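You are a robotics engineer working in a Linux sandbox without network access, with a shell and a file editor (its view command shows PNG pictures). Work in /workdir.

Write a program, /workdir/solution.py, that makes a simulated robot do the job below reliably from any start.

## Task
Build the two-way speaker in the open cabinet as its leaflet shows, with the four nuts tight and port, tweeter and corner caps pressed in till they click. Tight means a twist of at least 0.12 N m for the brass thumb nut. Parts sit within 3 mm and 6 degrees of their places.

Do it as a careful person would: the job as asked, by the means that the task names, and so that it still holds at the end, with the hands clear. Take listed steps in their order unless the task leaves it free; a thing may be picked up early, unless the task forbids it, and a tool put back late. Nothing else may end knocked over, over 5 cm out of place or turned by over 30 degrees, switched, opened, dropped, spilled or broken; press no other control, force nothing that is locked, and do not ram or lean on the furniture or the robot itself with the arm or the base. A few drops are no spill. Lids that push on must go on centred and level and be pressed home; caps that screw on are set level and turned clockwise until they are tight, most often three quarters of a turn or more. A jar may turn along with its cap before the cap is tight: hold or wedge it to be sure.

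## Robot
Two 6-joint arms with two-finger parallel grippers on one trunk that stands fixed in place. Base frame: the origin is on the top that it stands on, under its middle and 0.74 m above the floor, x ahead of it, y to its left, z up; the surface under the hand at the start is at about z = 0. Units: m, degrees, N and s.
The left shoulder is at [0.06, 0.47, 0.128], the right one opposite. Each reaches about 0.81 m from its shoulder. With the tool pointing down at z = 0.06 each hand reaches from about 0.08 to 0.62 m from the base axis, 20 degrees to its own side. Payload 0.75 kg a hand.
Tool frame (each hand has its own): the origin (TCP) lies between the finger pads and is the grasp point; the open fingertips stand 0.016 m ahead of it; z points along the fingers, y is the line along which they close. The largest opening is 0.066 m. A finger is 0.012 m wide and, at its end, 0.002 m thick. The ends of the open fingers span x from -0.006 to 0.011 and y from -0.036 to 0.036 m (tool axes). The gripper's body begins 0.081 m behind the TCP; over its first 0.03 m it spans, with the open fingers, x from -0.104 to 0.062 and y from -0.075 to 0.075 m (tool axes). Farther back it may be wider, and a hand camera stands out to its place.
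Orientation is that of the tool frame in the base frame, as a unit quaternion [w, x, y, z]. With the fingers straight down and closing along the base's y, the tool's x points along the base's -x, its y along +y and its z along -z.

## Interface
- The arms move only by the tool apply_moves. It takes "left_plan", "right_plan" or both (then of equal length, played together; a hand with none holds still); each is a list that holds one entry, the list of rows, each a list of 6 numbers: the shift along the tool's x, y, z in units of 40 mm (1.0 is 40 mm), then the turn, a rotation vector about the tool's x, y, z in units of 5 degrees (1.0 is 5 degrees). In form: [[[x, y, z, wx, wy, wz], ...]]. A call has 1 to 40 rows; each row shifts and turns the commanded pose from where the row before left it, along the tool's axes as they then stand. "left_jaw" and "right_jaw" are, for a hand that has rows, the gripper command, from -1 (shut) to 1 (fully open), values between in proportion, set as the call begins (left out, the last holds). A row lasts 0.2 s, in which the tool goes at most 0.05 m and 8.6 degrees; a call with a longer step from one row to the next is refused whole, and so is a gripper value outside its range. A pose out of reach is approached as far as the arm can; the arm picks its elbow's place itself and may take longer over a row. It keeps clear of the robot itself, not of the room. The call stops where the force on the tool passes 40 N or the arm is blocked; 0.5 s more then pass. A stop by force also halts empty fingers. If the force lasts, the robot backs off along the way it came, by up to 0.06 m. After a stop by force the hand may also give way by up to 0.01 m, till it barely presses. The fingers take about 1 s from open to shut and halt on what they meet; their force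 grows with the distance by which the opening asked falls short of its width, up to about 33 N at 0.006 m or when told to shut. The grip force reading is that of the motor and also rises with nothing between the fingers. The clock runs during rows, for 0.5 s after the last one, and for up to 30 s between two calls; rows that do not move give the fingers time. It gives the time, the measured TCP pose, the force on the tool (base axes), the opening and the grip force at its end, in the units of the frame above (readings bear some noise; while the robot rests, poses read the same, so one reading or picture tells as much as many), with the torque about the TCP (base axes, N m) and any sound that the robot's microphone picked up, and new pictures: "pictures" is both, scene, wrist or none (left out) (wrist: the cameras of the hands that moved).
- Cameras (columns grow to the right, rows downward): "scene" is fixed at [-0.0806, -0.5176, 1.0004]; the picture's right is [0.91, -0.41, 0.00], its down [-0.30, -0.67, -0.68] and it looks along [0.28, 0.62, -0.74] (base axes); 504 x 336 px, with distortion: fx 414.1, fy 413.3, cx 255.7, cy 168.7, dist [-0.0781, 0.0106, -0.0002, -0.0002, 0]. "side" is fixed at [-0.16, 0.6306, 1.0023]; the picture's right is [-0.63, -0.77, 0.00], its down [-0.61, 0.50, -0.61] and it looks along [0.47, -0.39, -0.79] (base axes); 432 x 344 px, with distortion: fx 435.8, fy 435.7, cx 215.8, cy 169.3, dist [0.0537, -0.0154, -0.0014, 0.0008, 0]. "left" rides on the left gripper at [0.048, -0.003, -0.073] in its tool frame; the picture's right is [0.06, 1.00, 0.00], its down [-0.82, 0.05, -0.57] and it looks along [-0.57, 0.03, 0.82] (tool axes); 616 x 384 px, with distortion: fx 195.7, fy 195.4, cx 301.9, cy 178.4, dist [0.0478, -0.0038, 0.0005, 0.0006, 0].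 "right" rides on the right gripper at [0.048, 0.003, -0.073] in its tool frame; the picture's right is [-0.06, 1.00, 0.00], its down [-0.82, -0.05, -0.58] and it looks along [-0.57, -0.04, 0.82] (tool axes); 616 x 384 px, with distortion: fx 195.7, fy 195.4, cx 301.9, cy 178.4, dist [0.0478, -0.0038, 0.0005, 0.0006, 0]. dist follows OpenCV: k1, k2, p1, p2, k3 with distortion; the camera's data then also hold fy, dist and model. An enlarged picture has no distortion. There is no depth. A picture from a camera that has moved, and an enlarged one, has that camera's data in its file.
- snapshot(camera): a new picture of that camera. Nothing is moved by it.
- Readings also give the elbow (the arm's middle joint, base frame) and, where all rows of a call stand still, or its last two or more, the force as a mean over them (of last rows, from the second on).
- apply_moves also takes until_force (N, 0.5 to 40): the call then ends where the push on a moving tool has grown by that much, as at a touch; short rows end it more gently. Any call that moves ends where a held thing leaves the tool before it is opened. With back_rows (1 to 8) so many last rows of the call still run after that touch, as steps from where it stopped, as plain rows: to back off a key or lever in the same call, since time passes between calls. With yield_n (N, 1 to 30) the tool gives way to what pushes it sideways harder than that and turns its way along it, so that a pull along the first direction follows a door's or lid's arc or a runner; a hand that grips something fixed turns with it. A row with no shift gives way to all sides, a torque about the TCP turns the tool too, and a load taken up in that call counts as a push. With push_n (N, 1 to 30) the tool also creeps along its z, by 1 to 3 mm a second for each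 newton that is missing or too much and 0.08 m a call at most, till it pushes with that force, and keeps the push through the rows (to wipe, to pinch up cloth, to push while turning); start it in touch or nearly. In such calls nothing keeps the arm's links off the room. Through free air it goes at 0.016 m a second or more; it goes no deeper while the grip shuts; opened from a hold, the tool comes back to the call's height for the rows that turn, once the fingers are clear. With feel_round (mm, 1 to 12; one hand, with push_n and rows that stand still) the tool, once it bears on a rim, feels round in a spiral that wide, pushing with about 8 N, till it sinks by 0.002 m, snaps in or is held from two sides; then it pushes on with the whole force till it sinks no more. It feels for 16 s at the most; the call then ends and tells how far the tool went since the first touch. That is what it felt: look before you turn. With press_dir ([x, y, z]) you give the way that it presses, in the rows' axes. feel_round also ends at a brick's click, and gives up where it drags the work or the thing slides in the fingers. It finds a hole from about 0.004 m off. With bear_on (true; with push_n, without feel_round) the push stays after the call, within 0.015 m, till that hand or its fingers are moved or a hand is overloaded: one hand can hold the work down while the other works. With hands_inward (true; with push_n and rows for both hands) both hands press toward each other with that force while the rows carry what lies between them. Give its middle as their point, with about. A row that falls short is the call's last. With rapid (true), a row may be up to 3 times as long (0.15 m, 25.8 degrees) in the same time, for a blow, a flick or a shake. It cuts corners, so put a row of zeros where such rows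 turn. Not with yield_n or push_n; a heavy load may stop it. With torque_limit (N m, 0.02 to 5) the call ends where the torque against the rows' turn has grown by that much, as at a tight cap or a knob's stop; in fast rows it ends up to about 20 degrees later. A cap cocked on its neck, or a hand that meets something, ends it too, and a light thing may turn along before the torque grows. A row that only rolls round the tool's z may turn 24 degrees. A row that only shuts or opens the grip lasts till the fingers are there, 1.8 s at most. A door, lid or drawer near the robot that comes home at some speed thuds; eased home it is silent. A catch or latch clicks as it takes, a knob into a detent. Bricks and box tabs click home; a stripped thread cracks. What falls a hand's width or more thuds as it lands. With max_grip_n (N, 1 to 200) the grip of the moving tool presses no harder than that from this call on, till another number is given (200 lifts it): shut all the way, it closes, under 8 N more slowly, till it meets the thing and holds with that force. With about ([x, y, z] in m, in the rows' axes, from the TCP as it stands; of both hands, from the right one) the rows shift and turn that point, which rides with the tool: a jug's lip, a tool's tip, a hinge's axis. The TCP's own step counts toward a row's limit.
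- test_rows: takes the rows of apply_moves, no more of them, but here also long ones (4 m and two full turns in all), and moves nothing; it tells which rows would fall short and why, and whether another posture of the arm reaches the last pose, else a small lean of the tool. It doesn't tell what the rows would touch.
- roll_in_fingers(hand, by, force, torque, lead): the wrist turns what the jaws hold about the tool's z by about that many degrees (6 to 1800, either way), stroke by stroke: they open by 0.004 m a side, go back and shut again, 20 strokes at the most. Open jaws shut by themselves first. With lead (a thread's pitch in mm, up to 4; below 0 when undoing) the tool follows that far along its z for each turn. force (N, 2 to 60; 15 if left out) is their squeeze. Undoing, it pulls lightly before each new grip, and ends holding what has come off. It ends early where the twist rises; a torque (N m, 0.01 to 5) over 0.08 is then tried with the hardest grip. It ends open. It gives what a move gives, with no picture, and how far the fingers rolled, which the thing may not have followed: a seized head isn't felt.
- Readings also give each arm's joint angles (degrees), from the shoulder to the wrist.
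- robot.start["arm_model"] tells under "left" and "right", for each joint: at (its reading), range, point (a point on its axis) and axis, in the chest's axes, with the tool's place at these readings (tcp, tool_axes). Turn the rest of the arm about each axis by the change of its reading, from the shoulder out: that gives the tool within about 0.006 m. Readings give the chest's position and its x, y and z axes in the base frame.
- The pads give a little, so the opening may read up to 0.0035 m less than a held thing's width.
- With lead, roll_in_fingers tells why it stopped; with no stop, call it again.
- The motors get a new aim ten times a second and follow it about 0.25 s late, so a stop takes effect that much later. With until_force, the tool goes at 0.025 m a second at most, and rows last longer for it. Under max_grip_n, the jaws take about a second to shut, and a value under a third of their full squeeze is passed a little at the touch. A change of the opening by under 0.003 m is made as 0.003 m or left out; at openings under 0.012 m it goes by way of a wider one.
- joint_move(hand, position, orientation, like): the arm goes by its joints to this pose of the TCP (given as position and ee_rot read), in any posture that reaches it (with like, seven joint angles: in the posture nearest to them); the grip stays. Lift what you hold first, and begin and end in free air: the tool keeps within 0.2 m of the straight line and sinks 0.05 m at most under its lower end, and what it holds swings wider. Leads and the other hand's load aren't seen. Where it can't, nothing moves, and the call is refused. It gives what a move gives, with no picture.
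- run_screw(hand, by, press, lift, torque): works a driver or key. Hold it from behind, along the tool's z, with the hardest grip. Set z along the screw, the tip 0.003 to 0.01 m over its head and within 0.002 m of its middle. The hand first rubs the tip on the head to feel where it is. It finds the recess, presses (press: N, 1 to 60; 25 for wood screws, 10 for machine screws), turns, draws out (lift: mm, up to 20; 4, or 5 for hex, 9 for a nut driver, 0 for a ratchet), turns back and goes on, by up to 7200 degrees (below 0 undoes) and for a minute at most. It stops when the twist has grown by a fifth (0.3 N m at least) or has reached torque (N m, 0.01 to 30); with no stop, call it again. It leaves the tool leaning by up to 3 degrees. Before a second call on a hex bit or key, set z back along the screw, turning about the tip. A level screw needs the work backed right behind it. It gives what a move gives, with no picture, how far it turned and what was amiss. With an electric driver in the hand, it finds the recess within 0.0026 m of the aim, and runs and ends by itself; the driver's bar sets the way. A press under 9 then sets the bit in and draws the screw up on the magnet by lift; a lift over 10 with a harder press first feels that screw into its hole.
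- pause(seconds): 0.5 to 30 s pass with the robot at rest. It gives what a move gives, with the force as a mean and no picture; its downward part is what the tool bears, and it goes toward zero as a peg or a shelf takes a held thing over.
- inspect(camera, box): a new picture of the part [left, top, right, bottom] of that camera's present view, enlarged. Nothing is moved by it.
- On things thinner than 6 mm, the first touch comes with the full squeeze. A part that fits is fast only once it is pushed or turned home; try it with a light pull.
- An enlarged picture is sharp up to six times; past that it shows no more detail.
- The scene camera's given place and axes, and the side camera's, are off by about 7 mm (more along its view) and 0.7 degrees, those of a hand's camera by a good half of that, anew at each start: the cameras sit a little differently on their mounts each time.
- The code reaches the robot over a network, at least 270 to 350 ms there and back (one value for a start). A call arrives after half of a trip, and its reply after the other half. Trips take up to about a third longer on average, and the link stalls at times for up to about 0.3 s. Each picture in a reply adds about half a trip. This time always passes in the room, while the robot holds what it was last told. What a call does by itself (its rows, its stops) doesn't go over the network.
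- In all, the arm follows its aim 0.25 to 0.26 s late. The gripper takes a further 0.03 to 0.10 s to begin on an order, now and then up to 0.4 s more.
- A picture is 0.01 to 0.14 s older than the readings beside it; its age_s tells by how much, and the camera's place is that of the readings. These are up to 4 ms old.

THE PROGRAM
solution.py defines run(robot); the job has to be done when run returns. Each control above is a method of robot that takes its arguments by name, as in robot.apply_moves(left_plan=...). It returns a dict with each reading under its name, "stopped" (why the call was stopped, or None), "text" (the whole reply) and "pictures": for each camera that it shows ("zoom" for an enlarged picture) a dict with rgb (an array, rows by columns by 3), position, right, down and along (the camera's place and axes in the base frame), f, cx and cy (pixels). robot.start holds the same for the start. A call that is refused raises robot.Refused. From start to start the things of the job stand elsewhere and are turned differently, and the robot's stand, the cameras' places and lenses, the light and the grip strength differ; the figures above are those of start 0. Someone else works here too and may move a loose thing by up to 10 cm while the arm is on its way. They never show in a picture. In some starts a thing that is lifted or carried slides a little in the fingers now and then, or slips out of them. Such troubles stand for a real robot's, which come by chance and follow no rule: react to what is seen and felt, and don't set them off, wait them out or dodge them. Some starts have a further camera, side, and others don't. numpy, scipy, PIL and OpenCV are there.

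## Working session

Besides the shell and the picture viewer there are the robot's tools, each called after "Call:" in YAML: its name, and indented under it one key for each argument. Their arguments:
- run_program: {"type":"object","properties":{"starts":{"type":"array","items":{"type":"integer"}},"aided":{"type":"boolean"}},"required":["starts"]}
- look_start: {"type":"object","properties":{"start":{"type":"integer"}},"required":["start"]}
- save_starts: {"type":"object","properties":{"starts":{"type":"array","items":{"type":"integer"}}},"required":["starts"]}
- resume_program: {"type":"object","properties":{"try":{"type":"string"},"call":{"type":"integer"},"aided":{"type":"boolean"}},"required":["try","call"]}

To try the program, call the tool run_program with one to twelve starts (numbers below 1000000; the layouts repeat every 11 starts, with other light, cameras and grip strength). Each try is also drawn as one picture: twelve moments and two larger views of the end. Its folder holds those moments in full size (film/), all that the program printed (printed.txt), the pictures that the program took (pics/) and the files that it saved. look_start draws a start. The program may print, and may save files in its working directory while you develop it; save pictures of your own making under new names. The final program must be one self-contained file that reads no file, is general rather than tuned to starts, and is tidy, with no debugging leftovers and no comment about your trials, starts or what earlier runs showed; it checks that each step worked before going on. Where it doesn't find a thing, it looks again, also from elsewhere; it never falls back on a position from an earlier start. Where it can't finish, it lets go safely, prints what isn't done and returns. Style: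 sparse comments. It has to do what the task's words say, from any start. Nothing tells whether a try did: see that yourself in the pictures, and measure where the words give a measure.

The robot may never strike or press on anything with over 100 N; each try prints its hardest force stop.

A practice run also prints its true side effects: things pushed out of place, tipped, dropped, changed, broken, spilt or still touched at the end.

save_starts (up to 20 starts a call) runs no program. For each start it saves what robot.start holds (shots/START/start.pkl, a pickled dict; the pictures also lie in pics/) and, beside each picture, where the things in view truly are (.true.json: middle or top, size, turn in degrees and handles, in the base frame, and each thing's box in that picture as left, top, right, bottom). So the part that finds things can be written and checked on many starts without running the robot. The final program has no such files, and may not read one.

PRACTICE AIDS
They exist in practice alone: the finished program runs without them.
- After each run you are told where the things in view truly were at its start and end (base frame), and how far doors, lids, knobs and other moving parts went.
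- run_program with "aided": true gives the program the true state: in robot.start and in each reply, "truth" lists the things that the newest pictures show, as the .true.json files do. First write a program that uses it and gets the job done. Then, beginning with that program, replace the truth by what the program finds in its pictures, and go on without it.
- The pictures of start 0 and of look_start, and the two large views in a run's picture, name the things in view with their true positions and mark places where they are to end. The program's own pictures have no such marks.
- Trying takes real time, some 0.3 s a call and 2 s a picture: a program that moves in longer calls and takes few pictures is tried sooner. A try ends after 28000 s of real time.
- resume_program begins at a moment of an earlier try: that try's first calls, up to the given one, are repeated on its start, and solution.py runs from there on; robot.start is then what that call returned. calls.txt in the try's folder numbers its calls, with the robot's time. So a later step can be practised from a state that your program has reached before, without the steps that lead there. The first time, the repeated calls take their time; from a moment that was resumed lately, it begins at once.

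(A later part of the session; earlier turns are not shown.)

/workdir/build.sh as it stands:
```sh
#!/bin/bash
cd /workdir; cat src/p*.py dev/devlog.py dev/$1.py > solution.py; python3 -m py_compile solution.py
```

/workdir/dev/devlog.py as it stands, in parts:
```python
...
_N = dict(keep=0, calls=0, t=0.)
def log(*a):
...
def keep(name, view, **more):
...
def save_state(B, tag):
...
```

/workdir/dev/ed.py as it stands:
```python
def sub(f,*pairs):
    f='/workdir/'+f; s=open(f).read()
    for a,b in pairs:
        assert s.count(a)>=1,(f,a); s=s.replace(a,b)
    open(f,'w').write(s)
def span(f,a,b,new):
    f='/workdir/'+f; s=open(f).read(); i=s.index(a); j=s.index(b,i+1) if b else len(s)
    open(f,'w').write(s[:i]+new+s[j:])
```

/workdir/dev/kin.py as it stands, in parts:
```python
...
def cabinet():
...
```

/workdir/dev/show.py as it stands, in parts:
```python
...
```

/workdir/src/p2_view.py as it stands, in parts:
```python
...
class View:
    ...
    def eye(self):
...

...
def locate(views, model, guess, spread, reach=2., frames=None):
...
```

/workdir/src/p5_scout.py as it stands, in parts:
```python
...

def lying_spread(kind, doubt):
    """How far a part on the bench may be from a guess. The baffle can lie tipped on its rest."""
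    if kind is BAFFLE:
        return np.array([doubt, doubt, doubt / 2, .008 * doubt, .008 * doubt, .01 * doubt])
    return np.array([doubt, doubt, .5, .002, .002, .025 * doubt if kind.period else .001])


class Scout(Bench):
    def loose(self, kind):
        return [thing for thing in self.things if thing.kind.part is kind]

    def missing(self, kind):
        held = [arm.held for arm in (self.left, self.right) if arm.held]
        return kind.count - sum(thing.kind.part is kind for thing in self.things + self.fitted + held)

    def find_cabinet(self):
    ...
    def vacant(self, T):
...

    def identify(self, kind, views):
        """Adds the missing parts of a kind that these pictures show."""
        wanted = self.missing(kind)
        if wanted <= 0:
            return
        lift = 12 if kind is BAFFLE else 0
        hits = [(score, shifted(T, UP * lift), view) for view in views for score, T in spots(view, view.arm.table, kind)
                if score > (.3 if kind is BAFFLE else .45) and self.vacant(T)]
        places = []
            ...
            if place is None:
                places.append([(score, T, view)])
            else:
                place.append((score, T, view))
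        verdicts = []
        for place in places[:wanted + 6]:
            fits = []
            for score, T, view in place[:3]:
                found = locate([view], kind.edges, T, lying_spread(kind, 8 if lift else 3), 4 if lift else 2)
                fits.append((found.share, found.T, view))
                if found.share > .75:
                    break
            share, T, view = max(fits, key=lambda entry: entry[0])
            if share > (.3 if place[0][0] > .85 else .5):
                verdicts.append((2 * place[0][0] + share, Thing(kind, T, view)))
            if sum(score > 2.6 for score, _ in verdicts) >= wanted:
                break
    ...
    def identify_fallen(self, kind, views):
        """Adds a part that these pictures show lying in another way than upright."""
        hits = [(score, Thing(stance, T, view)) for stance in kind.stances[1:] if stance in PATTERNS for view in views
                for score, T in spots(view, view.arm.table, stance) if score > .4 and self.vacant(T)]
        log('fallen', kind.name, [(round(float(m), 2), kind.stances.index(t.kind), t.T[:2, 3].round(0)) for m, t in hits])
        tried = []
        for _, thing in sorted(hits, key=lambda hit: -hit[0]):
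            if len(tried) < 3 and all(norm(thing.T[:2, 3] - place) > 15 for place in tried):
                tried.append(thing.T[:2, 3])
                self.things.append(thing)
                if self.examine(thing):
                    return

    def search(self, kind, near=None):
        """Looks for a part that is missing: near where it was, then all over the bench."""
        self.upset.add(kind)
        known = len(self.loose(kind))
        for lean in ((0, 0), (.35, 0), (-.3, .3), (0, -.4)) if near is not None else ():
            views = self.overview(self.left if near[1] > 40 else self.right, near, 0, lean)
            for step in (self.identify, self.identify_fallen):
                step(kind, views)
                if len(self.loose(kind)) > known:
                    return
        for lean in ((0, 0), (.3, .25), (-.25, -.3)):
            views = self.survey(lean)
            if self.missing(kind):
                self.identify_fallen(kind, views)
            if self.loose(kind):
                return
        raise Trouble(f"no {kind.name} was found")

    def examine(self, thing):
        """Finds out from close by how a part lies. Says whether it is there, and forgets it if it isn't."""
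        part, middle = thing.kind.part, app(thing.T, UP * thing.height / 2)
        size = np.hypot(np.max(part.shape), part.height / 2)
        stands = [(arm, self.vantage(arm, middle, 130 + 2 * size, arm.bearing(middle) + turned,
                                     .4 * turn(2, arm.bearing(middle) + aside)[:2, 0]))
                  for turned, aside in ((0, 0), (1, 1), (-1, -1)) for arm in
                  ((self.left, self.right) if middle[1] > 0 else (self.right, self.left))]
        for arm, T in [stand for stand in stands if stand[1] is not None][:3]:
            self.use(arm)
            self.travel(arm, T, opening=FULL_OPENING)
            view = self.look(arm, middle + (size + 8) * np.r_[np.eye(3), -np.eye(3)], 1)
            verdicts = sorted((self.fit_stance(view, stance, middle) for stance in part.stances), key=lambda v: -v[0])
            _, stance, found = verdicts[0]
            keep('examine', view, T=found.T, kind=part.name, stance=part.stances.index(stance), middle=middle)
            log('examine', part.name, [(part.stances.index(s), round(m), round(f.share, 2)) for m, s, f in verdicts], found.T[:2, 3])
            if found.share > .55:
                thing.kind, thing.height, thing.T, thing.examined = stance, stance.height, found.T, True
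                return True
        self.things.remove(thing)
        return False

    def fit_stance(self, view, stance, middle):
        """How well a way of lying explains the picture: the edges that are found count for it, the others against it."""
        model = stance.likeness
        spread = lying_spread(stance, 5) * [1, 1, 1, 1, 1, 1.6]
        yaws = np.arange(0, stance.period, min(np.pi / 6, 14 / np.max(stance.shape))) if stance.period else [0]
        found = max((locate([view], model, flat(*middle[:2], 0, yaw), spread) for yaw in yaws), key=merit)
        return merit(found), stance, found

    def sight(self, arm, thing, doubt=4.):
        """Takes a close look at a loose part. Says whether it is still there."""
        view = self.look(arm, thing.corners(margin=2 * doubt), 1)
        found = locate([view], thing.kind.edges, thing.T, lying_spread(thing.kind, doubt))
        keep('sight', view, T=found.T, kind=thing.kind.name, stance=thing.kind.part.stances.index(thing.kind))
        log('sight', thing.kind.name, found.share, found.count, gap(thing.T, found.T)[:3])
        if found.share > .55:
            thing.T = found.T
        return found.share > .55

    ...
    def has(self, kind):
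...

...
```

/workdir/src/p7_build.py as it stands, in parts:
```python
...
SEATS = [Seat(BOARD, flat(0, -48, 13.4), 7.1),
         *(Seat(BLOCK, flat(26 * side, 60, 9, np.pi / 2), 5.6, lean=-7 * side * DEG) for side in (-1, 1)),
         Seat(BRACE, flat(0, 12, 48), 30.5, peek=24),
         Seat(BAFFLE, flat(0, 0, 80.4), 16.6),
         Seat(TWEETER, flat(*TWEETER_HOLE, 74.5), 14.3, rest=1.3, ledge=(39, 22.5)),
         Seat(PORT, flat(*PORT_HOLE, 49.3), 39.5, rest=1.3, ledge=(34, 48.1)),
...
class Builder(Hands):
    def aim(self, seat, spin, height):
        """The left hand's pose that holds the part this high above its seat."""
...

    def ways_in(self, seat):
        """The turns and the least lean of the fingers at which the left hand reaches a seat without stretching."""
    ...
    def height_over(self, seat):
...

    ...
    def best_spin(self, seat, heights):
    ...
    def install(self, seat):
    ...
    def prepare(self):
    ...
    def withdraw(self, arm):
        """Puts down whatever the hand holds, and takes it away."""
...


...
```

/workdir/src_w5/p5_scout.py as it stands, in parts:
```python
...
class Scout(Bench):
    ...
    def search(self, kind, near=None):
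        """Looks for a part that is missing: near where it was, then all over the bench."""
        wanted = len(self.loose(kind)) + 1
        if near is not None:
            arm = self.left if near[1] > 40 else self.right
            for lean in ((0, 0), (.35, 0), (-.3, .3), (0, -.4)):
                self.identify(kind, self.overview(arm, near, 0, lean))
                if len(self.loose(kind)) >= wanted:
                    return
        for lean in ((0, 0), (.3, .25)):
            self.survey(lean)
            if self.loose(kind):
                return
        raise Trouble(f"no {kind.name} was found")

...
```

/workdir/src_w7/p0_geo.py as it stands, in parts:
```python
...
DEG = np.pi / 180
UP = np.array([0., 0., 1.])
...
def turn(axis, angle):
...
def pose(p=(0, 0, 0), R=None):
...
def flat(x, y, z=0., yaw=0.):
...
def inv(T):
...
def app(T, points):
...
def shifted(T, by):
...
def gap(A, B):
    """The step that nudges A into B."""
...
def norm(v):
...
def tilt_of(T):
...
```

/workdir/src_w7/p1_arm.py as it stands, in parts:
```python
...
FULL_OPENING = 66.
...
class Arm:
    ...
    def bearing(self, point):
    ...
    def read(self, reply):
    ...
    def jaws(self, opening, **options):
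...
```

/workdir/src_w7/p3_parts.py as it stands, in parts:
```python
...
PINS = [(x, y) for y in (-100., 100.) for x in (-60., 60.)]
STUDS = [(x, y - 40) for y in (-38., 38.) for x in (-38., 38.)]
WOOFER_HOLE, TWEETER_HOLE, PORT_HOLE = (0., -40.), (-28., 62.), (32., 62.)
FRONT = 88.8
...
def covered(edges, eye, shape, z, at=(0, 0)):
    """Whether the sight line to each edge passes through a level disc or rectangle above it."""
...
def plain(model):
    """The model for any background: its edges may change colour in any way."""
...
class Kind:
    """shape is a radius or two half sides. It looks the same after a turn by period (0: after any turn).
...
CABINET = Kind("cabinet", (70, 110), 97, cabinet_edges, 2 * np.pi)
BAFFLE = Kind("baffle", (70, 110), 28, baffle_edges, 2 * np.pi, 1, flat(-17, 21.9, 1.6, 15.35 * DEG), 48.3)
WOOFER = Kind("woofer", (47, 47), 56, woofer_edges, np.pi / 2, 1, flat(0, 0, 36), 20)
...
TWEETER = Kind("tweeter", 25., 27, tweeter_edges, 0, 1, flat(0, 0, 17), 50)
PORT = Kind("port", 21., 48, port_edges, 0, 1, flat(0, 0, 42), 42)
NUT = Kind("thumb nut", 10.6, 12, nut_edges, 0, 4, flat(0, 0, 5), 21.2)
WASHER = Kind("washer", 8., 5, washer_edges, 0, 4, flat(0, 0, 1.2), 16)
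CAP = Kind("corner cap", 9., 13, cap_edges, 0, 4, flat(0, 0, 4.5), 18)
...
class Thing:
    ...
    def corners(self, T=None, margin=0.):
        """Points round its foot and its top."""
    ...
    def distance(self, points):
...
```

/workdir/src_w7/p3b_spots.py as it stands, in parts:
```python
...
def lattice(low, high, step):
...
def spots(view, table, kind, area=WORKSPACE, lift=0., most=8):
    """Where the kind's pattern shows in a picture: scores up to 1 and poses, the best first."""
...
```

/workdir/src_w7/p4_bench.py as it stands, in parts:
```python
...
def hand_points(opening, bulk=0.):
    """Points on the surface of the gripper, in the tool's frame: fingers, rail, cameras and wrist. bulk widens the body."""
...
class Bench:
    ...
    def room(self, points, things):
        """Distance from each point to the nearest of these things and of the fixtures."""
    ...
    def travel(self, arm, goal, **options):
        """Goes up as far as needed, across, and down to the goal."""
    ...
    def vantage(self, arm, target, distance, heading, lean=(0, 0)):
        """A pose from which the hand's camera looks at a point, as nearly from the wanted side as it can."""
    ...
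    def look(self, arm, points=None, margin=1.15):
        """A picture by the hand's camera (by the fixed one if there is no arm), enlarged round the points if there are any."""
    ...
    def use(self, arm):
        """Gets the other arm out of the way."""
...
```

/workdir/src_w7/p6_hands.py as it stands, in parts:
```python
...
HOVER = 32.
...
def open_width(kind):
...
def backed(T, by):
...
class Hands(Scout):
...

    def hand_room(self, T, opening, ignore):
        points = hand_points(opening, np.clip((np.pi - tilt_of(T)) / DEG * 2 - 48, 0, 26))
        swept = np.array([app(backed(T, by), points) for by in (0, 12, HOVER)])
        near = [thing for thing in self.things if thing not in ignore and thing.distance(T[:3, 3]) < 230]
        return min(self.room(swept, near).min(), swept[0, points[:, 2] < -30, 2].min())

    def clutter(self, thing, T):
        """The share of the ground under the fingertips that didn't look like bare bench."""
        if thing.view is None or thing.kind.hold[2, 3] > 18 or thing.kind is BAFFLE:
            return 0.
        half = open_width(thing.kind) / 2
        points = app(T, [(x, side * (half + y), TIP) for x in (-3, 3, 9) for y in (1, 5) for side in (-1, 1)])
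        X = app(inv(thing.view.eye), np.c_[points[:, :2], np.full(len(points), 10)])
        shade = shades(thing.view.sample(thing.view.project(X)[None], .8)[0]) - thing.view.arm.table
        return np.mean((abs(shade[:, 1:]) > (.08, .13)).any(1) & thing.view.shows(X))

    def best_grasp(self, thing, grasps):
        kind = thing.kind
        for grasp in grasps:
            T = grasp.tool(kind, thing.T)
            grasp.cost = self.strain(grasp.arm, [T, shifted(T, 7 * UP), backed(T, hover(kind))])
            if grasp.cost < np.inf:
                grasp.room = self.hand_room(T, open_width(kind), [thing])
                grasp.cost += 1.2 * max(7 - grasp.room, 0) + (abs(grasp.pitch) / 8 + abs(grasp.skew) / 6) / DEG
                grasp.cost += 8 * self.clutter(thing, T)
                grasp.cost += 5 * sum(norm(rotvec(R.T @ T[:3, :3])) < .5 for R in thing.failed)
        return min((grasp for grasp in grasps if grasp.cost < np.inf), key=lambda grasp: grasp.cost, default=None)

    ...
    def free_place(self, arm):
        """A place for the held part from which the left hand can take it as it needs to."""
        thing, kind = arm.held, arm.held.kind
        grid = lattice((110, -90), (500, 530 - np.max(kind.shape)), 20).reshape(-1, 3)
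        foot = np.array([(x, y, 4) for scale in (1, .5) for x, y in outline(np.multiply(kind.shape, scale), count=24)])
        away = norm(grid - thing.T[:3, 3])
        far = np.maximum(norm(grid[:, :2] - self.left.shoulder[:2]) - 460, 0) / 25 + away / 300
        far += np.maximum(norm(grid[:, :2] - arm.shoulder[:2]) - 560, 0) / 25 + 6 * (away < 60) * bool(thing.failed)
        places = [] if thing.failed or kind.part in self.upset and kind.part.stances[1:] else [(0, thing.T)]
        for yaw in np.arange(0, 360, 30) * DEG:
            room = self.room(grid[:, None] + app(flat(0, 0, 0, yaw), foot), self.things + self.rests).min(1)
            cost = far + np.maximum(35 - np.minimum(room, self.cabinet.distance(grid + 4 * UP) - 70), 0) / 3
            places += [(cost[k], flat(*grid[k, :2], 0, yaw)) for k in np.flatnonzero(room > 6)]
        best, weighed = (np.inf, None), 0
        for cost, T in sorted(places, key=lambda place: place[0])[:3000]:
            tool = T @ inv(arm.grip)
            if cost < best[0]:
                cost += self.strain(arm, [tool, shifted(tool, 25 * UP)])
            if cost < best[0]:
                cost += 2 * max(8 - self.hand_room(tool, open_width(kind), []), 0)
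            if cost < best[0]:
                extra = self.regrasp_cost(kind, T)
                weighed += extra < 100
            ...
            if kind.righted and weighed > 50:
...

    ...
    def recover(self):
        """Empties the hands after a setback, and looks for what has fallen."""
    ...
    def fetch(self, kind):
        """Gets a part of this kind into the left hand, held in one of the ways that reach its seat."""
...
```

View /tmp/m.png

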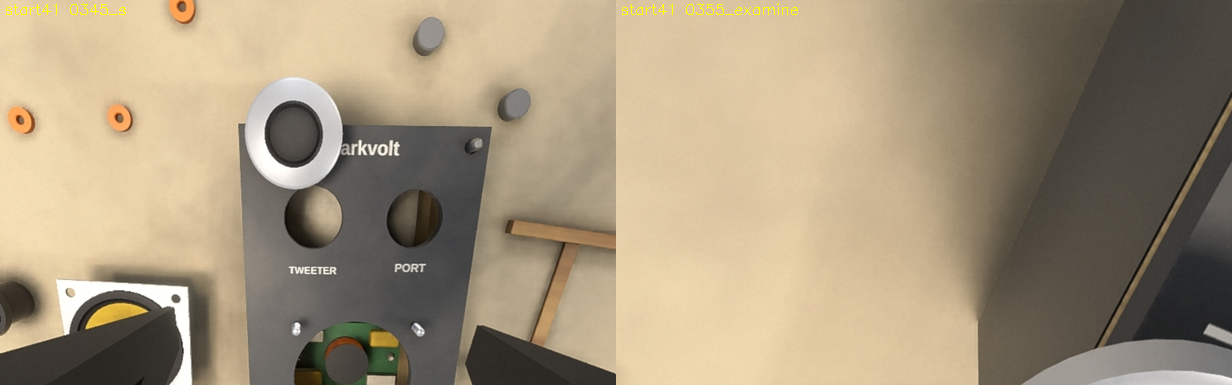

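```bash
cd /workdir; cat > /tmp/e3.py <<'E'
exec(open('/workdir/dev/ed.py').read())
span('src/p5_scout.py','def lying_spread(','class Scout','''def perched(T):
    """Whether a loose part lies on the speaker rather than on the bench."""
    return T[2, 3] > 50


def lying_spread(kind, T, doubt):
    """How far a loose part may be from a guess. The baffle can lie tipped on its rest, and anything on the speaker."""
    if kind is BAFFLE:
        return doubt * np.array([1, 1, .5, .008, .008, .01])
    rise, tip = (doubt / 3, .02 * doubt) if perched(T) else (.5, .002)
    return np.array([doubt, doubt, rise, tip, tip, .025 * doubt if kind.period else .001])


''')
sub('src/p5_scout.py',
("lying_spread(kind, 8 if lift else 3)","lying_spread(kind, T, 8 if lift else 3)"),
('''                for score, T in spots(view, view.arm.table, stance) if score > .4 and self.vacant(T)]
''','''                for score, T in spots(view, view.arm.table, stance) if score > .4 and self.vacant(T) and self.in_sight(view, T)]
'''),
('''    def identify(self, kind, views):''','''    def in_sight(self, view, T):
        local = inv(self.cabinet.T)
        return not any(covered(app(local, [T[:3, 3]]), app(local, view.eye[:3, 3]), CABINET.shape, z)[0] for z in (45, FRONT))

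    def identify(self, kind, views):'''),
('''    def search(self, kind, near=None):
        """Looks for a part that is missing: near where it was, then all over the bench."""
''','''    def identify_perched(self, kind, near):
        """Adds a part that has fallen onto the speaker's front or into the woofer's cone."""
        arm, top = self.left, app(self.cabinet.T, UP * FRONT)
        places = [flat(x, y, FRONT) for x, y, _ in lattice((-63, -99), (64, 100), 18).reshape(-1, 3)]
        places = [T for T in places if all(thing.distance(T[:3, 3] + 4 * UP) > -8 for thing in self.fitted if thing.kind is WOOFER)]
        places += [flat(*WOOFER_HOLE, 86.5, angle) @ pose((21, 0, 0), turn(1, -26 * DEG))
                   for angle in np.arange(12 * self.has(WOOFER)) * np.pi / 6]
        places = sorted((self.cabinet.T @ T for T in places), key=lambda T: norm(T[:2, 3] - near[:2]))[:40]
        middle = np.mean(places, 0)[:3, 3]
        stand = self.vantage(arm, middle, 190 + kind.height, arm.bearing(middle), .3 * turn(2, arm.bearing(middle))[:2, 0])
        if stand is None:
            return
        self.use(arm)
        self.travel(arm, stand, opening=FULL_OPENING)
        view = self.look(arm, np.vstack([Thing(kind, T).corners() for T in places]), 1)
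        taken = app(self.cabinet.T, [thing.T[:3, 3] for thing in self.fitted if thing.T[2, 3] + thing.height > FRONT + 2])
        best = 0, None
        for T in places:
            for stance in kind.stances:
                score, _, found = self.fit_stance(view, stance, T)
                if score > best[0] and norm(taken[1:, :2] - found.T[:2, 3]).min(initial=99) > 8:
                    best = score, Thing(stance, found.T)
                    log('perched', kind.name, kind.stances.index(stance), score, found.share, gap(self.cabinet.T, found.T) * [1, 1, 1, 57, 57, 57])
        keep('perch', view, T=best[1].T if best[1] else T, kind=kind.name, stance=kind.stances.index(best[1].kind) if best[1] else 0, cab=self.cabinet.T, near=near, fitted=[(t.kind.name, t.T) for t in self.fitted])
        if best[1]:
            self.things.append(best[1])
            self.examine(best[1])

    def search(self, kind, near=None):
        """Looks for a part that is missing: near where it was, then all over the bench."""
'''),
('''                if len(self.loose(kind)) > known:
                    return
''','''                if len(self.loose(kind)) > known:
                    return
            if not any(lean) and self.has(BAFFLE) and self.cabinet.distance(np.r_[near[:2], 40]) < 40:
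                self.identify_perched(kind, near)
                if len(self.loose(kind)) > known:
                    return
'''),
("self.fit_stance(view, stance, middle) for stance","self.fit_stance(view, stance, ground) for stance"),
('''        size = np.hypot(np.max(part.shape), part.height / 2)
''','''        size, ground = np.hypot(np.max(part.shape), part.height / 2), thing.T if perched(thing.T) else flat(*middle[:2])
'''),
('''    def fit_stance(self, view, stance, middle):''','''    def fit_stance(self, view, stance, ground):'''),
('''        model = stance.likeness
        spread = lying_spread(stance, 5) *''','''        model = plain(stance.likeness) if perched(ground) else stance.likeness
        spread = lying_spread(stance, ground, 5) *'''),
("flat(*middle[:2], 0, yaw), spread)","ground @ flat(0, 0, 0, yaw), spread)"),
("        found = locate([view], thing.kind.edges, thing.T, lying_spread(thing.kind, doubt))\n",
"        model = plain(thing.kind.edges) if perched(thing.T) else thing.kind.edges\n        found = locate([view], model, thing.T, lying_spread(thing.kind, thing.T, doubt))\n"),
("arm, top = self.left, app(self.cabinet.T, UP * FRONT)\n        places","arm = self.left\n        places"))
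span('src/p6_hands.py','    def hand_room(','    def clutter(','''    def neighbours(self, thing):
        """What the hand has to keep off when it takes this part."""
        others = [other for other in self.things if other is not thing]
        if not perched(thing.T):
            return others
        posts = [Thing(Kind("post", 3., height), flat(*at)) for places, height in ((PINS, 97), (STUDS, 108)) for at in places]
        posts += [Thing(Kind("plug", 10., 103), flat(*WOOFER_HOLE))] * self.has(WOOFER)
        around = [Thing(other.kind, self.cabinet.T @ other.T) for other in posts + self.fitted if other.kind is not BAFFLE]
        return others[1:] + [other for other in around if other.distance(app(thing.T, 2 * UP)) > 0]

    def hand_room(self, T, opening, things):
        points = hand_points(opening, np.clip((np.pi - tilt_of(T)) / DEG * 2 - 48, 0, 26))
        swept = np.array([app(backed(T, by), points) for by in (0, 12, HOVER)])
        near = [thing for thing in things if thing.distance(T[:3, 3]) < 230]
        return min(self.room(swept, near).min(), swept[0, points[:, 2] < -30, 2].min())

''')
sub('src/p6_hands.py',
("        kind = thing.kind\n        for grasp in grasps:","        kind, others = thing.kind, self.neighbours(thing)\n        for grasp in grasps:"),
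("self.hand_room(T, open_width(kind), [thing])","self.hand_room(T, open_width(kind), others)"),
("self.hand_room(tool, open_width(kind), [])","self.hand_room(tool, open_width(kind), self.things)"),
("        places = [] if thing.failed or kind.part in self.upset and kind.part.stances[1:] else [(0, thing.T)]\n",
"        unfit = thing.failed or perched(thing.T) or kind.part in self.upset and kind.part.stances[1:]\n        places = [] if unfit else [(0, thing.T)]\n"))
E
python3 /tmp/e3.py
cat > dev/perch.py <<'E'
def main(robot):
    B = Builder(robot); B.prepare(); save_state(B, 'survey')
    rnd = np.random.default_rng(int(robot.start['left_position'][1] * 1e4 + robot.start['right_position'][2] * 1e7) % 100000)
    arm = B.left
    def drop(seat, xy):
        kind = seat.kind
        B.seat_ways = B.ways_in(seat); B.fetch(kind)
        spin = B.best_spin(seat, (0, B.height_over(seat)))
        T = B.aim(seat, spin, B.height_over(seat) + 12)
        T = shifted(T, app(B.cabinet.T, (*xy, 0)) - app(B.cabinet.T, (*seat.T[:2, 3], 0)))
        B.travel(arm, T); arm.jaws(min(kind.width + 12, 66)); arm.held = None; robot.pause(seconds=1.)
        log('DROPPED', kind.name, xy); c0 = _N['calls']; before = list(B.loose(kind))
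        try:
            B.search(kind, T[:3, 3] + np.r_[rnd.normal(size=2) * 15, 0])
            new = [t for t in B.loose(kind) if t not in before]
            log('FOUND', [t.T[:3, 3] for t in new])
            loose = B.loose
            B.loose = lambda k: [t for t in loose(k) if t not in before] or loose(k)
            try: B.install(seat)
            finally: del B.loose
            log('INSTALLED', kind.name, _N['calls'] - c0)
        except Trouble as t:
            log('TROUBLE', kind.name, t)
            try: B.recover()
            except Trouble as t: log('TROUBLE2', t)
        save_state(B, 'drop')
    S = lambda kind: [s for s in SEATS if s.kind is kind]
    B.install(S(BAFFLE)[0]); save_state(B, 'baffle')
    drop(S(TWEETER)[0], (rnd.uniform(-30, 30), 24))
    drop(S(PORT)[0], (rnd.uniform(0, 45), 22))
    B.install(S(WOOFER)[0]); save_state(B, 'woofer')
    a = rnd.uniform(0, 6.28); cone = lambda a: (23 * np.cos(a), 23 * np.sin(a) - 40)
    drop(S(WASHER)[0], (rnd.uniform(-50, 50), 23))
    drop(S(WASHER)[1], cone(a))
    drop(S(NUT)[0], (rnd.uniform(-50, 50), 23))
    drop(S(CAP)[0], (rnd.uniform(-50, 50), 23))
    drop(S(NUT)[1], cone(a + 2))
    drop(S(CAP)[1], cone(a + 4))
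    B.withdraw(B.left); B.withdraw(B.right)
E
./build.sh perch
```

```text
(no output)
```

Call:
run_program:
  starts: [51,44]

```text
start 51: the program ran to its end; ended at 3018 s after 1133 calls; force stops 2, the hardest at 46 N; side effects: none; picture: runs/029_start51/film.png
truly, at the start (base frame, m): open speaker cabinet middle [0.335, 0.198, 0.049], turned -89.0 degrees; crossover board middle [0.108, 0.225, 0.013], turned -178.0 degrees; wooden brace middle [0.448, 0.514, 0.015], turned -135.0 degrees; damping block middle [0.65, -0.077, 0.015], turned 93.0 degrees; damping block middle [0.441, -0.107, 0.015], turned -91.0 degrees; speaker baffle middle [0.336, 0.366, 0.026], turned -94.0 degrees; square woofer middle [0.248, 0.034, 0.028], turned 82.0 degrees; orange washer middle [0.093, 0.004, 0.003], turned -88.0 degrees; orange washer middle [0.423, -0.053, 0.003], turned -139.0 degrees; orange washer middle [0.486, 0.099, 0.003], turned 165.0 degrees; orange washer middle [0.151, 0.115, 0.003], turned 144.0 degrees; port tube middle [0.357, -0.113, 0.024], turned -92.0 degrees; dome tweeter middle [0.439, 0.018, 0.014], turned -104.0 degrees; brass thumb nut middle [0.559, -0.126, 0.006], turned 18.0 degrees; grey corner cap middle [0.119, 0.305, 0.007], turned -10.0 degrees; brass thumb nut middle [0.5, -0.023, 0.006], turned 180.0 degrees
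truly, at the end (base frame, m): open speaker cabinet middle [0.337, 0.198, 0.049], turned -89.0 degrees; crossover board middle [0.108, 0.225, 0.013], turned -178.0 degrees; wooden brace middle [0.448, 0.514, 0.015], turned -135.0 degrees; damping block middle [0.65, -0.077, 0.015], turned 93.0 degrees; damping block middle [0.441, -0.107, 0.015], turned -91.0 degrees; speaker baffle middle [0.336, 0.198, 0.094], turned -89.0 degrees; square woofer middle [0.176, 0.024, 0.036], turned 30.0 degrees; orange washer middle [0.219, 0.123, 0.003], turned -106.0 degrees; orange washer middle [0.423, -0.053, 0.003], turned -139.0 degrees; orange washer middle [0.486, 0.099, 0.003], turned 165.0 degrees; orange washer middle [0.353, 0.164, 0.017], turned -39.0 degrees; port tube middle [0.321, -0.077, 0.019], turned -44.0 degrees; dome tweeter middle [0.398, 0.227, 0.089], turned -107.0 degrees; brass thumb nut middle [0.559, -0.126, 0.006], turned 18.0 degrees; grey corner cap middle [0.358, 0.227, 0.096], turned 25.0 degrees; brass thumb nut middle [0.118, 0.065, 0.006], turned -22.0 degrees

start 44: the program ran to its end; ended at 1658 s after 805 calls; force stops 1, the hardest at 40 N; side effects: none; picture: runs/029_start44/film.png
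truly, at the start (base frame, m): open speaker cabinet middle [0.378, 0.306, 0.049], turned -92.0 degrees; crossover board middle [0.084, 0.141, 0.013], turned 17.0 degrees; wooden brace middle [0.478, 0.625, 0.015], turned -180.0 degrees; damping block middle [0.257, 0.179, 0.015], turned 60.0 degrees; damping block middle [0.483, 0.115, 0.015], turned -120.0 degrees; speaker baffle middle [0.395, 0.513, 0.022], turned -92.0 degrees; square woofer middle [0.373, 0.147, 0.028], turned -95.0 degrees; orange washer middle [0.178, 0.181, 0.003], turned -175.0 degrees; orange washer middle [0.283, -0.08, 0.003], turned -157.0 degrees; orange washer middle [0.177, 0.016, 0.003], turned -62.0 degrees; orange washer middle [0.168, 0.132, 0.003], turned 95.0 degrees; port tube middle [0.363, 0.009, 0.024], turned 180.0 degrees; dome tweeter middle [0.344, -0.078, 0.014], turned 179.0 degrees; brass thumb nut middle [0.312, -0.002, 0.006], turned 174.0 degrees; grey corner cap middle [0.203, 0.334, 0.007], turned -37.0 degrees; brass thumb nut middle [0.226, 0.079, 0.006], turned -62.0 degrees
truly, at the end (base frame, m): open speaker cabinet middle [0.375, 0.307, 0.049], turned -92.0 degrees; crossover board middle [0.084, 0.141, 0.013], turned 17.0 degrees; wooden brace middle [0.478, 0.625, 0.015], turned -180.0 degrees; damping block middle [0.257, 0.179, 0.015], turned 60.0 degrees; damping block middle [0.483, 0.115, 0.015], turned -120.0 degrees; speaker baffle middle [0.375, 0.307, 0.094], turned -92.0 degrees; square woofer middle [0.334, 0.307, 0.075], turned -92.0 degrees; orange washer middle [0.298, 0.348, 0.094], turned 162.0 degrees; orange washer middle [0.283, -0.08, 0.003], turned -157.0 degrees; orange washer middle [0.295, 0.272, 0.094], turned -124.0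 degrees; orange washer middle [0.336, 0.29, 0.084], turned -30.0 degrees; port tube middle [0.435, 0.272, 0.073], turned 84.0 degrees; dome tweeter middle [0.438, 0.332, 0.089], turned 129.0 degrees; brass thumb nut middle [0.312, -0.002, 0.006], turned 174.0 degrees; grey corner cap middle [0.203, 0.334, 0.007], turned -37.0 degrees; brass thumb nut middle [0.295, 0.272, 0.103], turned -157.0 degrees
```

```bash
cd /workdir; for s in 51 44; do echo == $s; grep -E "DROPPED|FOUND|INSTALLED|TROUBLE|SETBACK|stopped|take |examine|Error|perched|EXC" runs/029_start$s/log.txt | grep -v torque | awk '/perched/{p=$0; next} {if(p) print p; p=""; print}' | cut -c1-170 | head -56; done
```

```text
== 51
[69 162s] take baffle left spin 0.0 pitch 0.0 room 16.27 miss 1.09 high 1.15
[102 225s] take tweeter left spin 225.0 pitch 0.0 room 29.24 miss 0.54 high 0.9
[109 238s] DROPPED tweeter (-2.4786715555646026, 24)
[113 246s] perched tweeter 0 107.5 0.9 [-2.16 22.73 88.1   0.29 -0.1  -0.  ]
[115 278s] examine tweeter [(0, 107, 0.91), (1, -47, 0.45), (2, -66, 0.3), (3, -84, 0.36)] [352.59 208.68]
[115 278s] FOUND [array([352.59, 208.68,  88.48])]
[121 290s] take tweeter left spin 45.0 pitch 0.0 room 9.76 miss 0.6 high 0.27
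[154 337s] INSTALLED tweeter 45
[164 360s] take port right spin 45.0 pitch 0.0 room 31.6 miss 0.4 high 0.65
[181 396s] take port left spin 180.0 pitch 0.0 room 9.1 miss 0.73 high -1.82
[188 410s] DROPPED port (26.914143594290703, 22)
[192 419s] examine port [(1, -95, 0.28), (0, -112, 0.17), (2, -219, 0.13)] [293.86   9.65]
[195 430s] examine port [(0, -100, 0.17), (1, -104, 0.28), (2, -232, 0.1)] [308.47   7.12]
[198 442s] examine port [(0, -107, 0.17), (1, -111, 0.24), (2, -208, 0.15)] [284.2  -2.7]
[200 447s] perched port 0 23.5 0.7 [-29.55  51.65  82.69   2.38  -1.05  -0.  ]
[202 479s] examine port [(0, 30, 0.72), (1, -92, 0.39), (2, -126, 0.32)] [382.04 242.94]
[202 479s] FOUND [array([382.04, 242.94,  78.38])]
[208 490s] take port left spin 60.0 pitch 0.0 room 36.17 miss 0.51 high -0.68
[213 497s] examine port [(0, 20, 0.68), (1, -53, 0.48), (2, -126, 0.33)] [382.53 242.08]
[219 509s] take port left spin 330.0 pitch 0.0 room 29.1 miss 0.45 high -0.33
[224 516s] examine port [(0, 1, 0.6), (1, -29, 0.54), (2, -107, 0.35)] [387.18 241.99]
[230 528s] perched port 0 38.0 0.76 [-32.85  53.23  83.29   1.78  -1.42   0.  ]
[232 560s] examine port [(0, 36, 0.74), (1, -50, 0.45), (2, -126, 0.33)] [381.42 243.95]
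[238 571s] perched port 0 35.5 0.75 [-32.53  53.33  83.09   2.6   -1.57   0.  ]
[240 603s] examine port [(0, 31, 0.72), (1, -80, 0.33), (2, -114, 0.35)] [381.78 243.89]
[249 619s] take port left spin 60.0 pitch 0.0 room 36.27 miss 0.57 high 1.18
[254 626s] examine port [(0, 27, 0.72), (1, -38, 0.51), (2, -137, 0.28)] [382.7  242.27]
[260 637s] take port left spin 330.0 pitch 0.0 room 29.36 miss 0.81 high 1.29
[265 644s] examine port [(0, 10, 0.65), (1, -18, 0.56), (2, -107, 0.35)] [388.67 242.84]
[273 659s] take port left spin 60.0 pitch 0.0 room 11.06 miss 0.36 high 0.61
[278 667s] examine port [(0, -6, 0.57), (1, -68, 0.44), (2, -125, 0.3)] [387.65 240.74]
[287 684s] take port left spin 270.0 pitch 0.0 room 23.93 miss 0.96 high 0.63
[292 692s] examine port [(0, 14, 0.66), (1, -51, 0.45), (2, -151, 0.27)] [387.86 240.98]
[300 708s] take port left spin 120.0 pitch 0.0 room 11.58 miss 0.11 high 0.2
[305 717s] examine port [(0, -10, 0.56), (1, -70, 0.44), (2, -132, 0.29)] [386.76 240.23]
[313 734s] take port left spin 210.0 pitch 0.0 room 11.55 miss 0.27 high 1.05
[318 743s] examine port [(0, -8, 0.57), (1, -54, 0.47), (2, -156, 0.26)] [387.7  241.72]
[326 760s] take port left spin 180.0 pitch 0.0 room 11.4 miss 0.85 high 1.15
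[331 770s] examine port [(0, 17, 0.67), (1, -72, 0.45), (2, -140, 0.27)] [386.7  240.68]
[339 788s] take port left spin 150.0 pitch 0.0 room 11.81 miss 0.46 high -0.83
[344 798s] examine port [(0, 8, 0.64), (1, -80, 0.34), (2, -158, 0.25)] [388.46 241.17]
[346 807s] TROUBLE port the port could not be picked up
[356 827s] take woofer left spin 180.0 pitch 0.0 room 30.9 miss 0.34 high -0.72
[384 870s] take washer left spin 255.0 pitch 0.0 room 14.67 miss 0.61 high 0.22
[391 883s] DROPPED washer (7.480250583064638, 23)
[395 890s] perched washer 0 24.5 0.79 [ 8.86 21.64 89.33  5.69 -4.02 -0.  ]
[397 895s] examine washer [(0, 65, 1.0)] [352.94 198.13]
[397 895s] FOUND [array([352.94, 198.13,  89.79])]
[403 909s] take washer left spin 270.0 pitch 0.0 room 3.55 miss 0.35 high 0.09
[429 948s] INSTALLED washer 38
[439 970s] take washer right spin 60.0 pitch 12.0 room 8.93 miss 0.5 high 1.17
[459 1008s] take washer left spin 195.0 pitch 0.0 room 10.6 miss 1.16 high 0.93
[466 1021s] DROPPED washer (np.float64(-18.633621561183617), np.float64(-53.48288350148413))
[470 1031s] perched washer 0 48.5 0.89 [ -15.77  -52.39   83.23  -48.45  -18.23 -140.91]
[472 1036s] examine washer [(0, 64, 0.98)] [278.91 218.33]
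[472 1036s] FOUND [array([278.91, 218.33,  83.66])]
== 44
[66 155s] take baffle left spin 180.0 pitch 0.0 room 52.54 miss 0.5 high -0.02
[104 220s] take tweeter right spin 45.0 pitch 0.0 room 33.24 miss 1.55 high 1.06
[121 255s] take tweeter left spin 195.0 pitch 0.0 room 10.18 miss 0.76 high -0.22
[128 269s] DROPPED tweeter (25.302691386486323, 24)
[132 277s] perched tweeter 0 108.5 0.9 [23.6  21.97 88.12  0.01 -0.18 -0.  ]
[134 309s] examine tweeter [(0, 124, 0.94), (3, -46, 0.44), (1, -72, 0.4), (2, -74, 0.39)] [393.96 284.94]
[134 309s] FOUND [array([393.96, 284.94,  88.4 ])]
[146 331s] take tweeter left spin 75.0 pitch 0.0 room 13.71 miss 0.86 high 0.36
[188 392s] INSTALLED tweeter 60
[194 406s] take port left spin 300.0 pitch 0.0 room 33.03 miss 0.28 high 1.22
[201 420s] DROPPED port (35.769103167163316, 22)
[205 428s] perched port 0 60.0 0.82 [35.28 22.86 89.57 -0.01 -0.12  0.  ]
[207 460s] examine port [(0, 84, 0.92), (1, -80, 0.3), (2, -144, 0.29)] [394.13 272.66]
[207 460s] FOUND [array([394.13, 272.66,  89.33])]
[216 476s] take port left spin 60.0 pitch 0.0 room 28.16 miss 0.93 high 1.23
[258 538s] INSTALLED port 57
[268 558s] take woofer left spin 270.0 pitch 0.0 room 21.95 miss 1.0 high -0.46
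[299 606s] take washer left spin 300.0 pitch 0.0 room 7.84 miss 1.1 high 0.29
[306 620s] DROPPED washer (-46.553025766466774, 23)
[310 626s] perched washer 0 12.5 0.68 [-45.24  21.25  89.57   2.39   0.17  -0.  ]
[312 631s] examine washer [(0, 56, 0.95)] [393.   352.46]
[312 631s] FOUND [array([393.  , 352.46,  89.94])]
[318 641s] take washer left spin 90.0 pitch 0.0 room 6.12 miss 0.79 high -0.66
[338 667s] INSTALLED washer 32
[350 690s] take washer left spin 285.0 pitch 0.0 room 6.76 miss 1.29 high 0.98
[357 703s] DROPPED washer (np.float64(20.480926132352828), np.float64(-29.53426234032655))
[361 713s] perched washer 0 36.0 0.82 [ 19.48 -38.83  83.66  -6.53 -36.27  25.22]
[363 717s] examine washer [(0, 52, 0.92)] [332.36 289.22]
[363 717s] FOUND [array([332.36, 289.22,  83.63])]
[375 740s] take washer left spin 330.0 pitch 40.0 room 6.12 miss 0.96 high 2.58
[382 756s] perched washer 0 35.0 0.82 [ 19.84 -40.15  84.6    0.84 -36.83   0.19]
[384 760s] examine washer [(0, 50, 0.91)] [331.29 288.8 ]
[420 832s] take washer left spin 285.0 pitch 0.0 room 44.62 miss 0.35 high 0.62
[446 869s] INSTALLED washer 89
[458 893s] take thumb nut left spin 300.0 pitch 0.0 room 19.51 miss 0.85 high 0.74
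[465 905s] DROPPED thumb nut (40.97872503829353, 23)
[469 912s] perched thumb nut 0 64.0 0.9 [41.97 22.29 89.49 -0.16 -1.46  0.  ]
[471 944s] examine thumb nut [(0, 79, 0.98), (1, -10, 0.56), (2, -52, 0.45)] [390.92 264.12]
[471 944s] FOUND [array([390.92, 264.12,  89.05])]
[477 955s] take thumb nut left spin 75.0 pitch 0.0 room 7.77 miss 0.83 high 0.55
[533 1066s] INSTALLED thumb nut 68
[542 1085s] take corner cap left spin 30.0 pitch 0.0 room 5.66 miss 0.2 high -0.21
[549 1098s] DROPPED corner cap (8.551834027898074, 23)
[553 1105s] perched corner cap 0 55.0 0.94 [ 8.12 21.42 87.1   0.35 -0.27 -0.  ]
[555 1137s] examine corner cap [(0, 42, 0.86), (1, 27, 0.72), (2, -24, 0.51)] [389.88 299.03]
[555 1137s] FOUND [array([389.88, 299.03,  86.32])]
[561 1148s] take corner cap left spin 90.0 pitch 0.0 room 6.83 miss 0.82 high -0.5
[594 1195s] INSTALLED corner cap 45
[596 1201s] examine thumb nut [(0, 82, 0.99), (2, -68, 0.41), (1, -71, 0.31)] [221.22  80.07]
[602 1211s] take thumb nut left spin 300.0 pitch 0.0 room 45.62 miss 0.6 high -0.75
[609 1225s] DROPPED thumb nut (np.float64(-18.03954094330803), np.float64(-25.732030188050118))
[613 1234s] perched thumb nut 0 60.0 0.88 [-18.72 -26.94  86.95  22.79 -16.26 174.42]
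[615 1267s] examine thumb nut [(0, 72, 0.94), (1, -31, 0.48), (2, -61, 0.43)] [342.15 327.78]
[615 1267s] FOUND [array([342.15, 327.78,  87.06])]
[624 1286s] take thumb nut left spin 150.0 pitch 0.0 room 7.79 miss 0.35 high 0.67
[699 1427s] INSTALLED thumb nut 90
```

```bash
cd /workdir; grep -E "DROPPED|FOUND|INSTALLED|TROUBLE|SETBACK|stopped|take |examine|Error|perched|EXC|sight |shut" runs/029_start44/log.txt | grep -v torque | awk -F'[[ ]' '$2>699 || ($2>363 && $2<420)' | awk '/perched/{p=$0; next} {if(p) print p; p=""; print}' | cut -c1-190 | head -30; echo; grep -E "DROPPED|FOUND|INSTALLED|TROUBLE|SETBACK|stopped|take |examine|Error|perched|EXC|sight |shut|held" runs/029_start51/log.txt | grep -v torque | awk -F'[[ ]' '$2>472' | awk '/perched/{p=$0; next} {if(p) print p; p=""; print}' | cut -c1-190 | head -24; python3 dev/show.py 3 .8 029_start51:200,202,472 029_start44:363,384,615
```

```text
[365 723s] sight washer 0.86 55 [-0.02 -0.06 -0.37]
[375 740s] take washer left spin 330.0 pitch 40.0 room 6.12 miss 0.96 high 2.58
[378 746s] sight washer 0.54 35 [ 0.56 -2.16 -0.7 ]
[382 756s] perched washer 0 35.0 0.82 [ 19.84 -40.15  84.6    0.84 -36.83   0.19]
[384 760s] examine washer [(0, 50, 0.91)] [331.29 288.8 ]
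[416 825s] sight washer 0.92 59 [ 0.13 -1.03  0.46]
[701 1436s] examine corner cap [(0, 45, 0.88), (2, -21, 0.52), (1, -39, 0.36)] [142.36 309.23]
[703 1440s] sight corner cap 0.92 35 [-0.13 -0.52  0.06]
[707 1447s] take corner cap left spin 300.0 pitch 0.0 room 17.5 miss 0.56 high -0.09
[708 1449s] shut 17.0 29.2
[714 1461s] DROPPED corner cap (np.float64(-5.466730339712243), np.float64(-62.340878662059595))
[718 1471s] perched corner cap 1 59.0 0.87 [ -1.55 -60.61  84.48 -29.05   3.5   80.28]
[720 1503s] examine corner cap [(1, 76, 0.94), (0, 1, 0.61), (2, -25, 0.49)] [307.59 311.02]
[720 1503s] FOUND [array([307.59, 311.02,  84.99])]
[722 1508s] sight corner cap 0.94 84 [-0.3  -0.13 -0.24]
[732 1525s] take corner cap left spin 0.0 pitch -12.0 room 5.14 miss 1.31 high 1.48
[733 1526s] shut 16.8 28.9
[744 1546s] examine corner cap [(1, 55, 0.84), (0, -32, 0.4), (2, -68, 0.35)] [229.45 490.17]
[746 1551s] sight corner cap 0.77 50 [-0.42  0.14 -0.62]
[750 1558s] take corner cap left spin 0.0 pitch 38.0 room 17.67 miss 0.39 high 1.45
[751 1560s] shut 16.8 29.1
[758 1575s]   ~ apply_moves {'stopped': 'stopped in row 7 (left hand): the force on the tool passed its limit at 40 N (the readings are from after the stop); the commanded pose is now the me
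[762 1584s] examine corner cap [(0, 48, 0.89), (2, -18, 0.53), (1, -44, 0.33)] [230.2  489.97]
[764 1589s] sight corner cap 0.89 34 [0.28 0.11 0.13]
[768 1597s] take corner cap left spin 15.0 pitch 0.0 room 12.46 miss 0.56 high -0.14
[769 1598s] shut 17.0 29.4
[802 1648s] INSTALLED corner cap 88

[474 1040s] sight washer 0.91 58 [-1.11 -0.15  0.27]
[478 1048s] take washer left spin 180.0 pitch 0.0 room 1.75 miss 0.88 high 1.2
[479 1050s] shut 16.5 28.6
[482 1052s] held washer 0.93 43 [-0.07  0.12 -0.22] [1.89 2.48 0.  ]
[484 1058s] held washer 0.76 34 [-1.01  0.05 -0.27] [-0.19  1.46 -0.  ]
[493 1090s] TROUBLE washer the cabinet was lost from sight
[496 1102s] held washer 0.96 43 [-0.41  0.19  0.1 ] [0.36 1.99 0.  ]
[497 1104s]   ~ apply_moves {'stopped': 'stopped in row 5 (left hand): the force on the tool passed its limit at 45 N (the readings are from after the stop); the commanded pose is now the me
[499 1111s]   ~ apply_moves {'stopped': 'stopped in row 1 (left hand): the force on the tool passed its limit at 46 N (the readings are from after the stop); the commanded pose is now the me
[503 1122s] sight thumb nut 0.98 64 [-0.6  -0.61  0.17]
[510 1134s] take thumb nut left spin 180.0 pitch -12.0 room 2.8 miss 0.82 high 0.06
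[511 1135s] shut 19.9 28.9
[514 1138s] held thumb nut 1.0 42 [-0.37  0.12  0.18] [-0.03  0.38  0.  ]
[517 1150s] held thumb nut 1.0 42 [-0.04 -0.03  0.07] [-0.03  0.1  -0.  ]
[523 1159s] sight thumb nut 0.95 61 [ 0.11  0.1  -0.04]
[527 1166s] take thumb nut left spin 0.0 pitch 0.0 room 23.09 miss 0.66 high -0.5
[528 1168s] shut 19.9 29.1
[531 1171s] held thumb nut 1.0 43 [-0.58  0.03  0.11] [-0.43  0.56  0.  ]
[534 1181s] DROPPED thumb nut (9.573200250362937, 23)
[538 1188s] perched thumb nut 0 65.5 0.92 [ 7.32 22.72 88.69 -0.3  -0.42  0.  ]
[540 1220s] examine thumb nut [(0, 78, 0.96), (2, -56, 0.44), (1, -65, 0.37)] [355.45 200.15]
[540 1220s] FOUND [array([355.45, 200.15,  89.08])]
[542 1225s] sight thumb nut 1.0 64 [-0.16 -0.08 -0.23]
[546 1232s] take thumb nut left spin 90.0 pitch 0.0 room 3.8 miss 0.97 high 0.31
```

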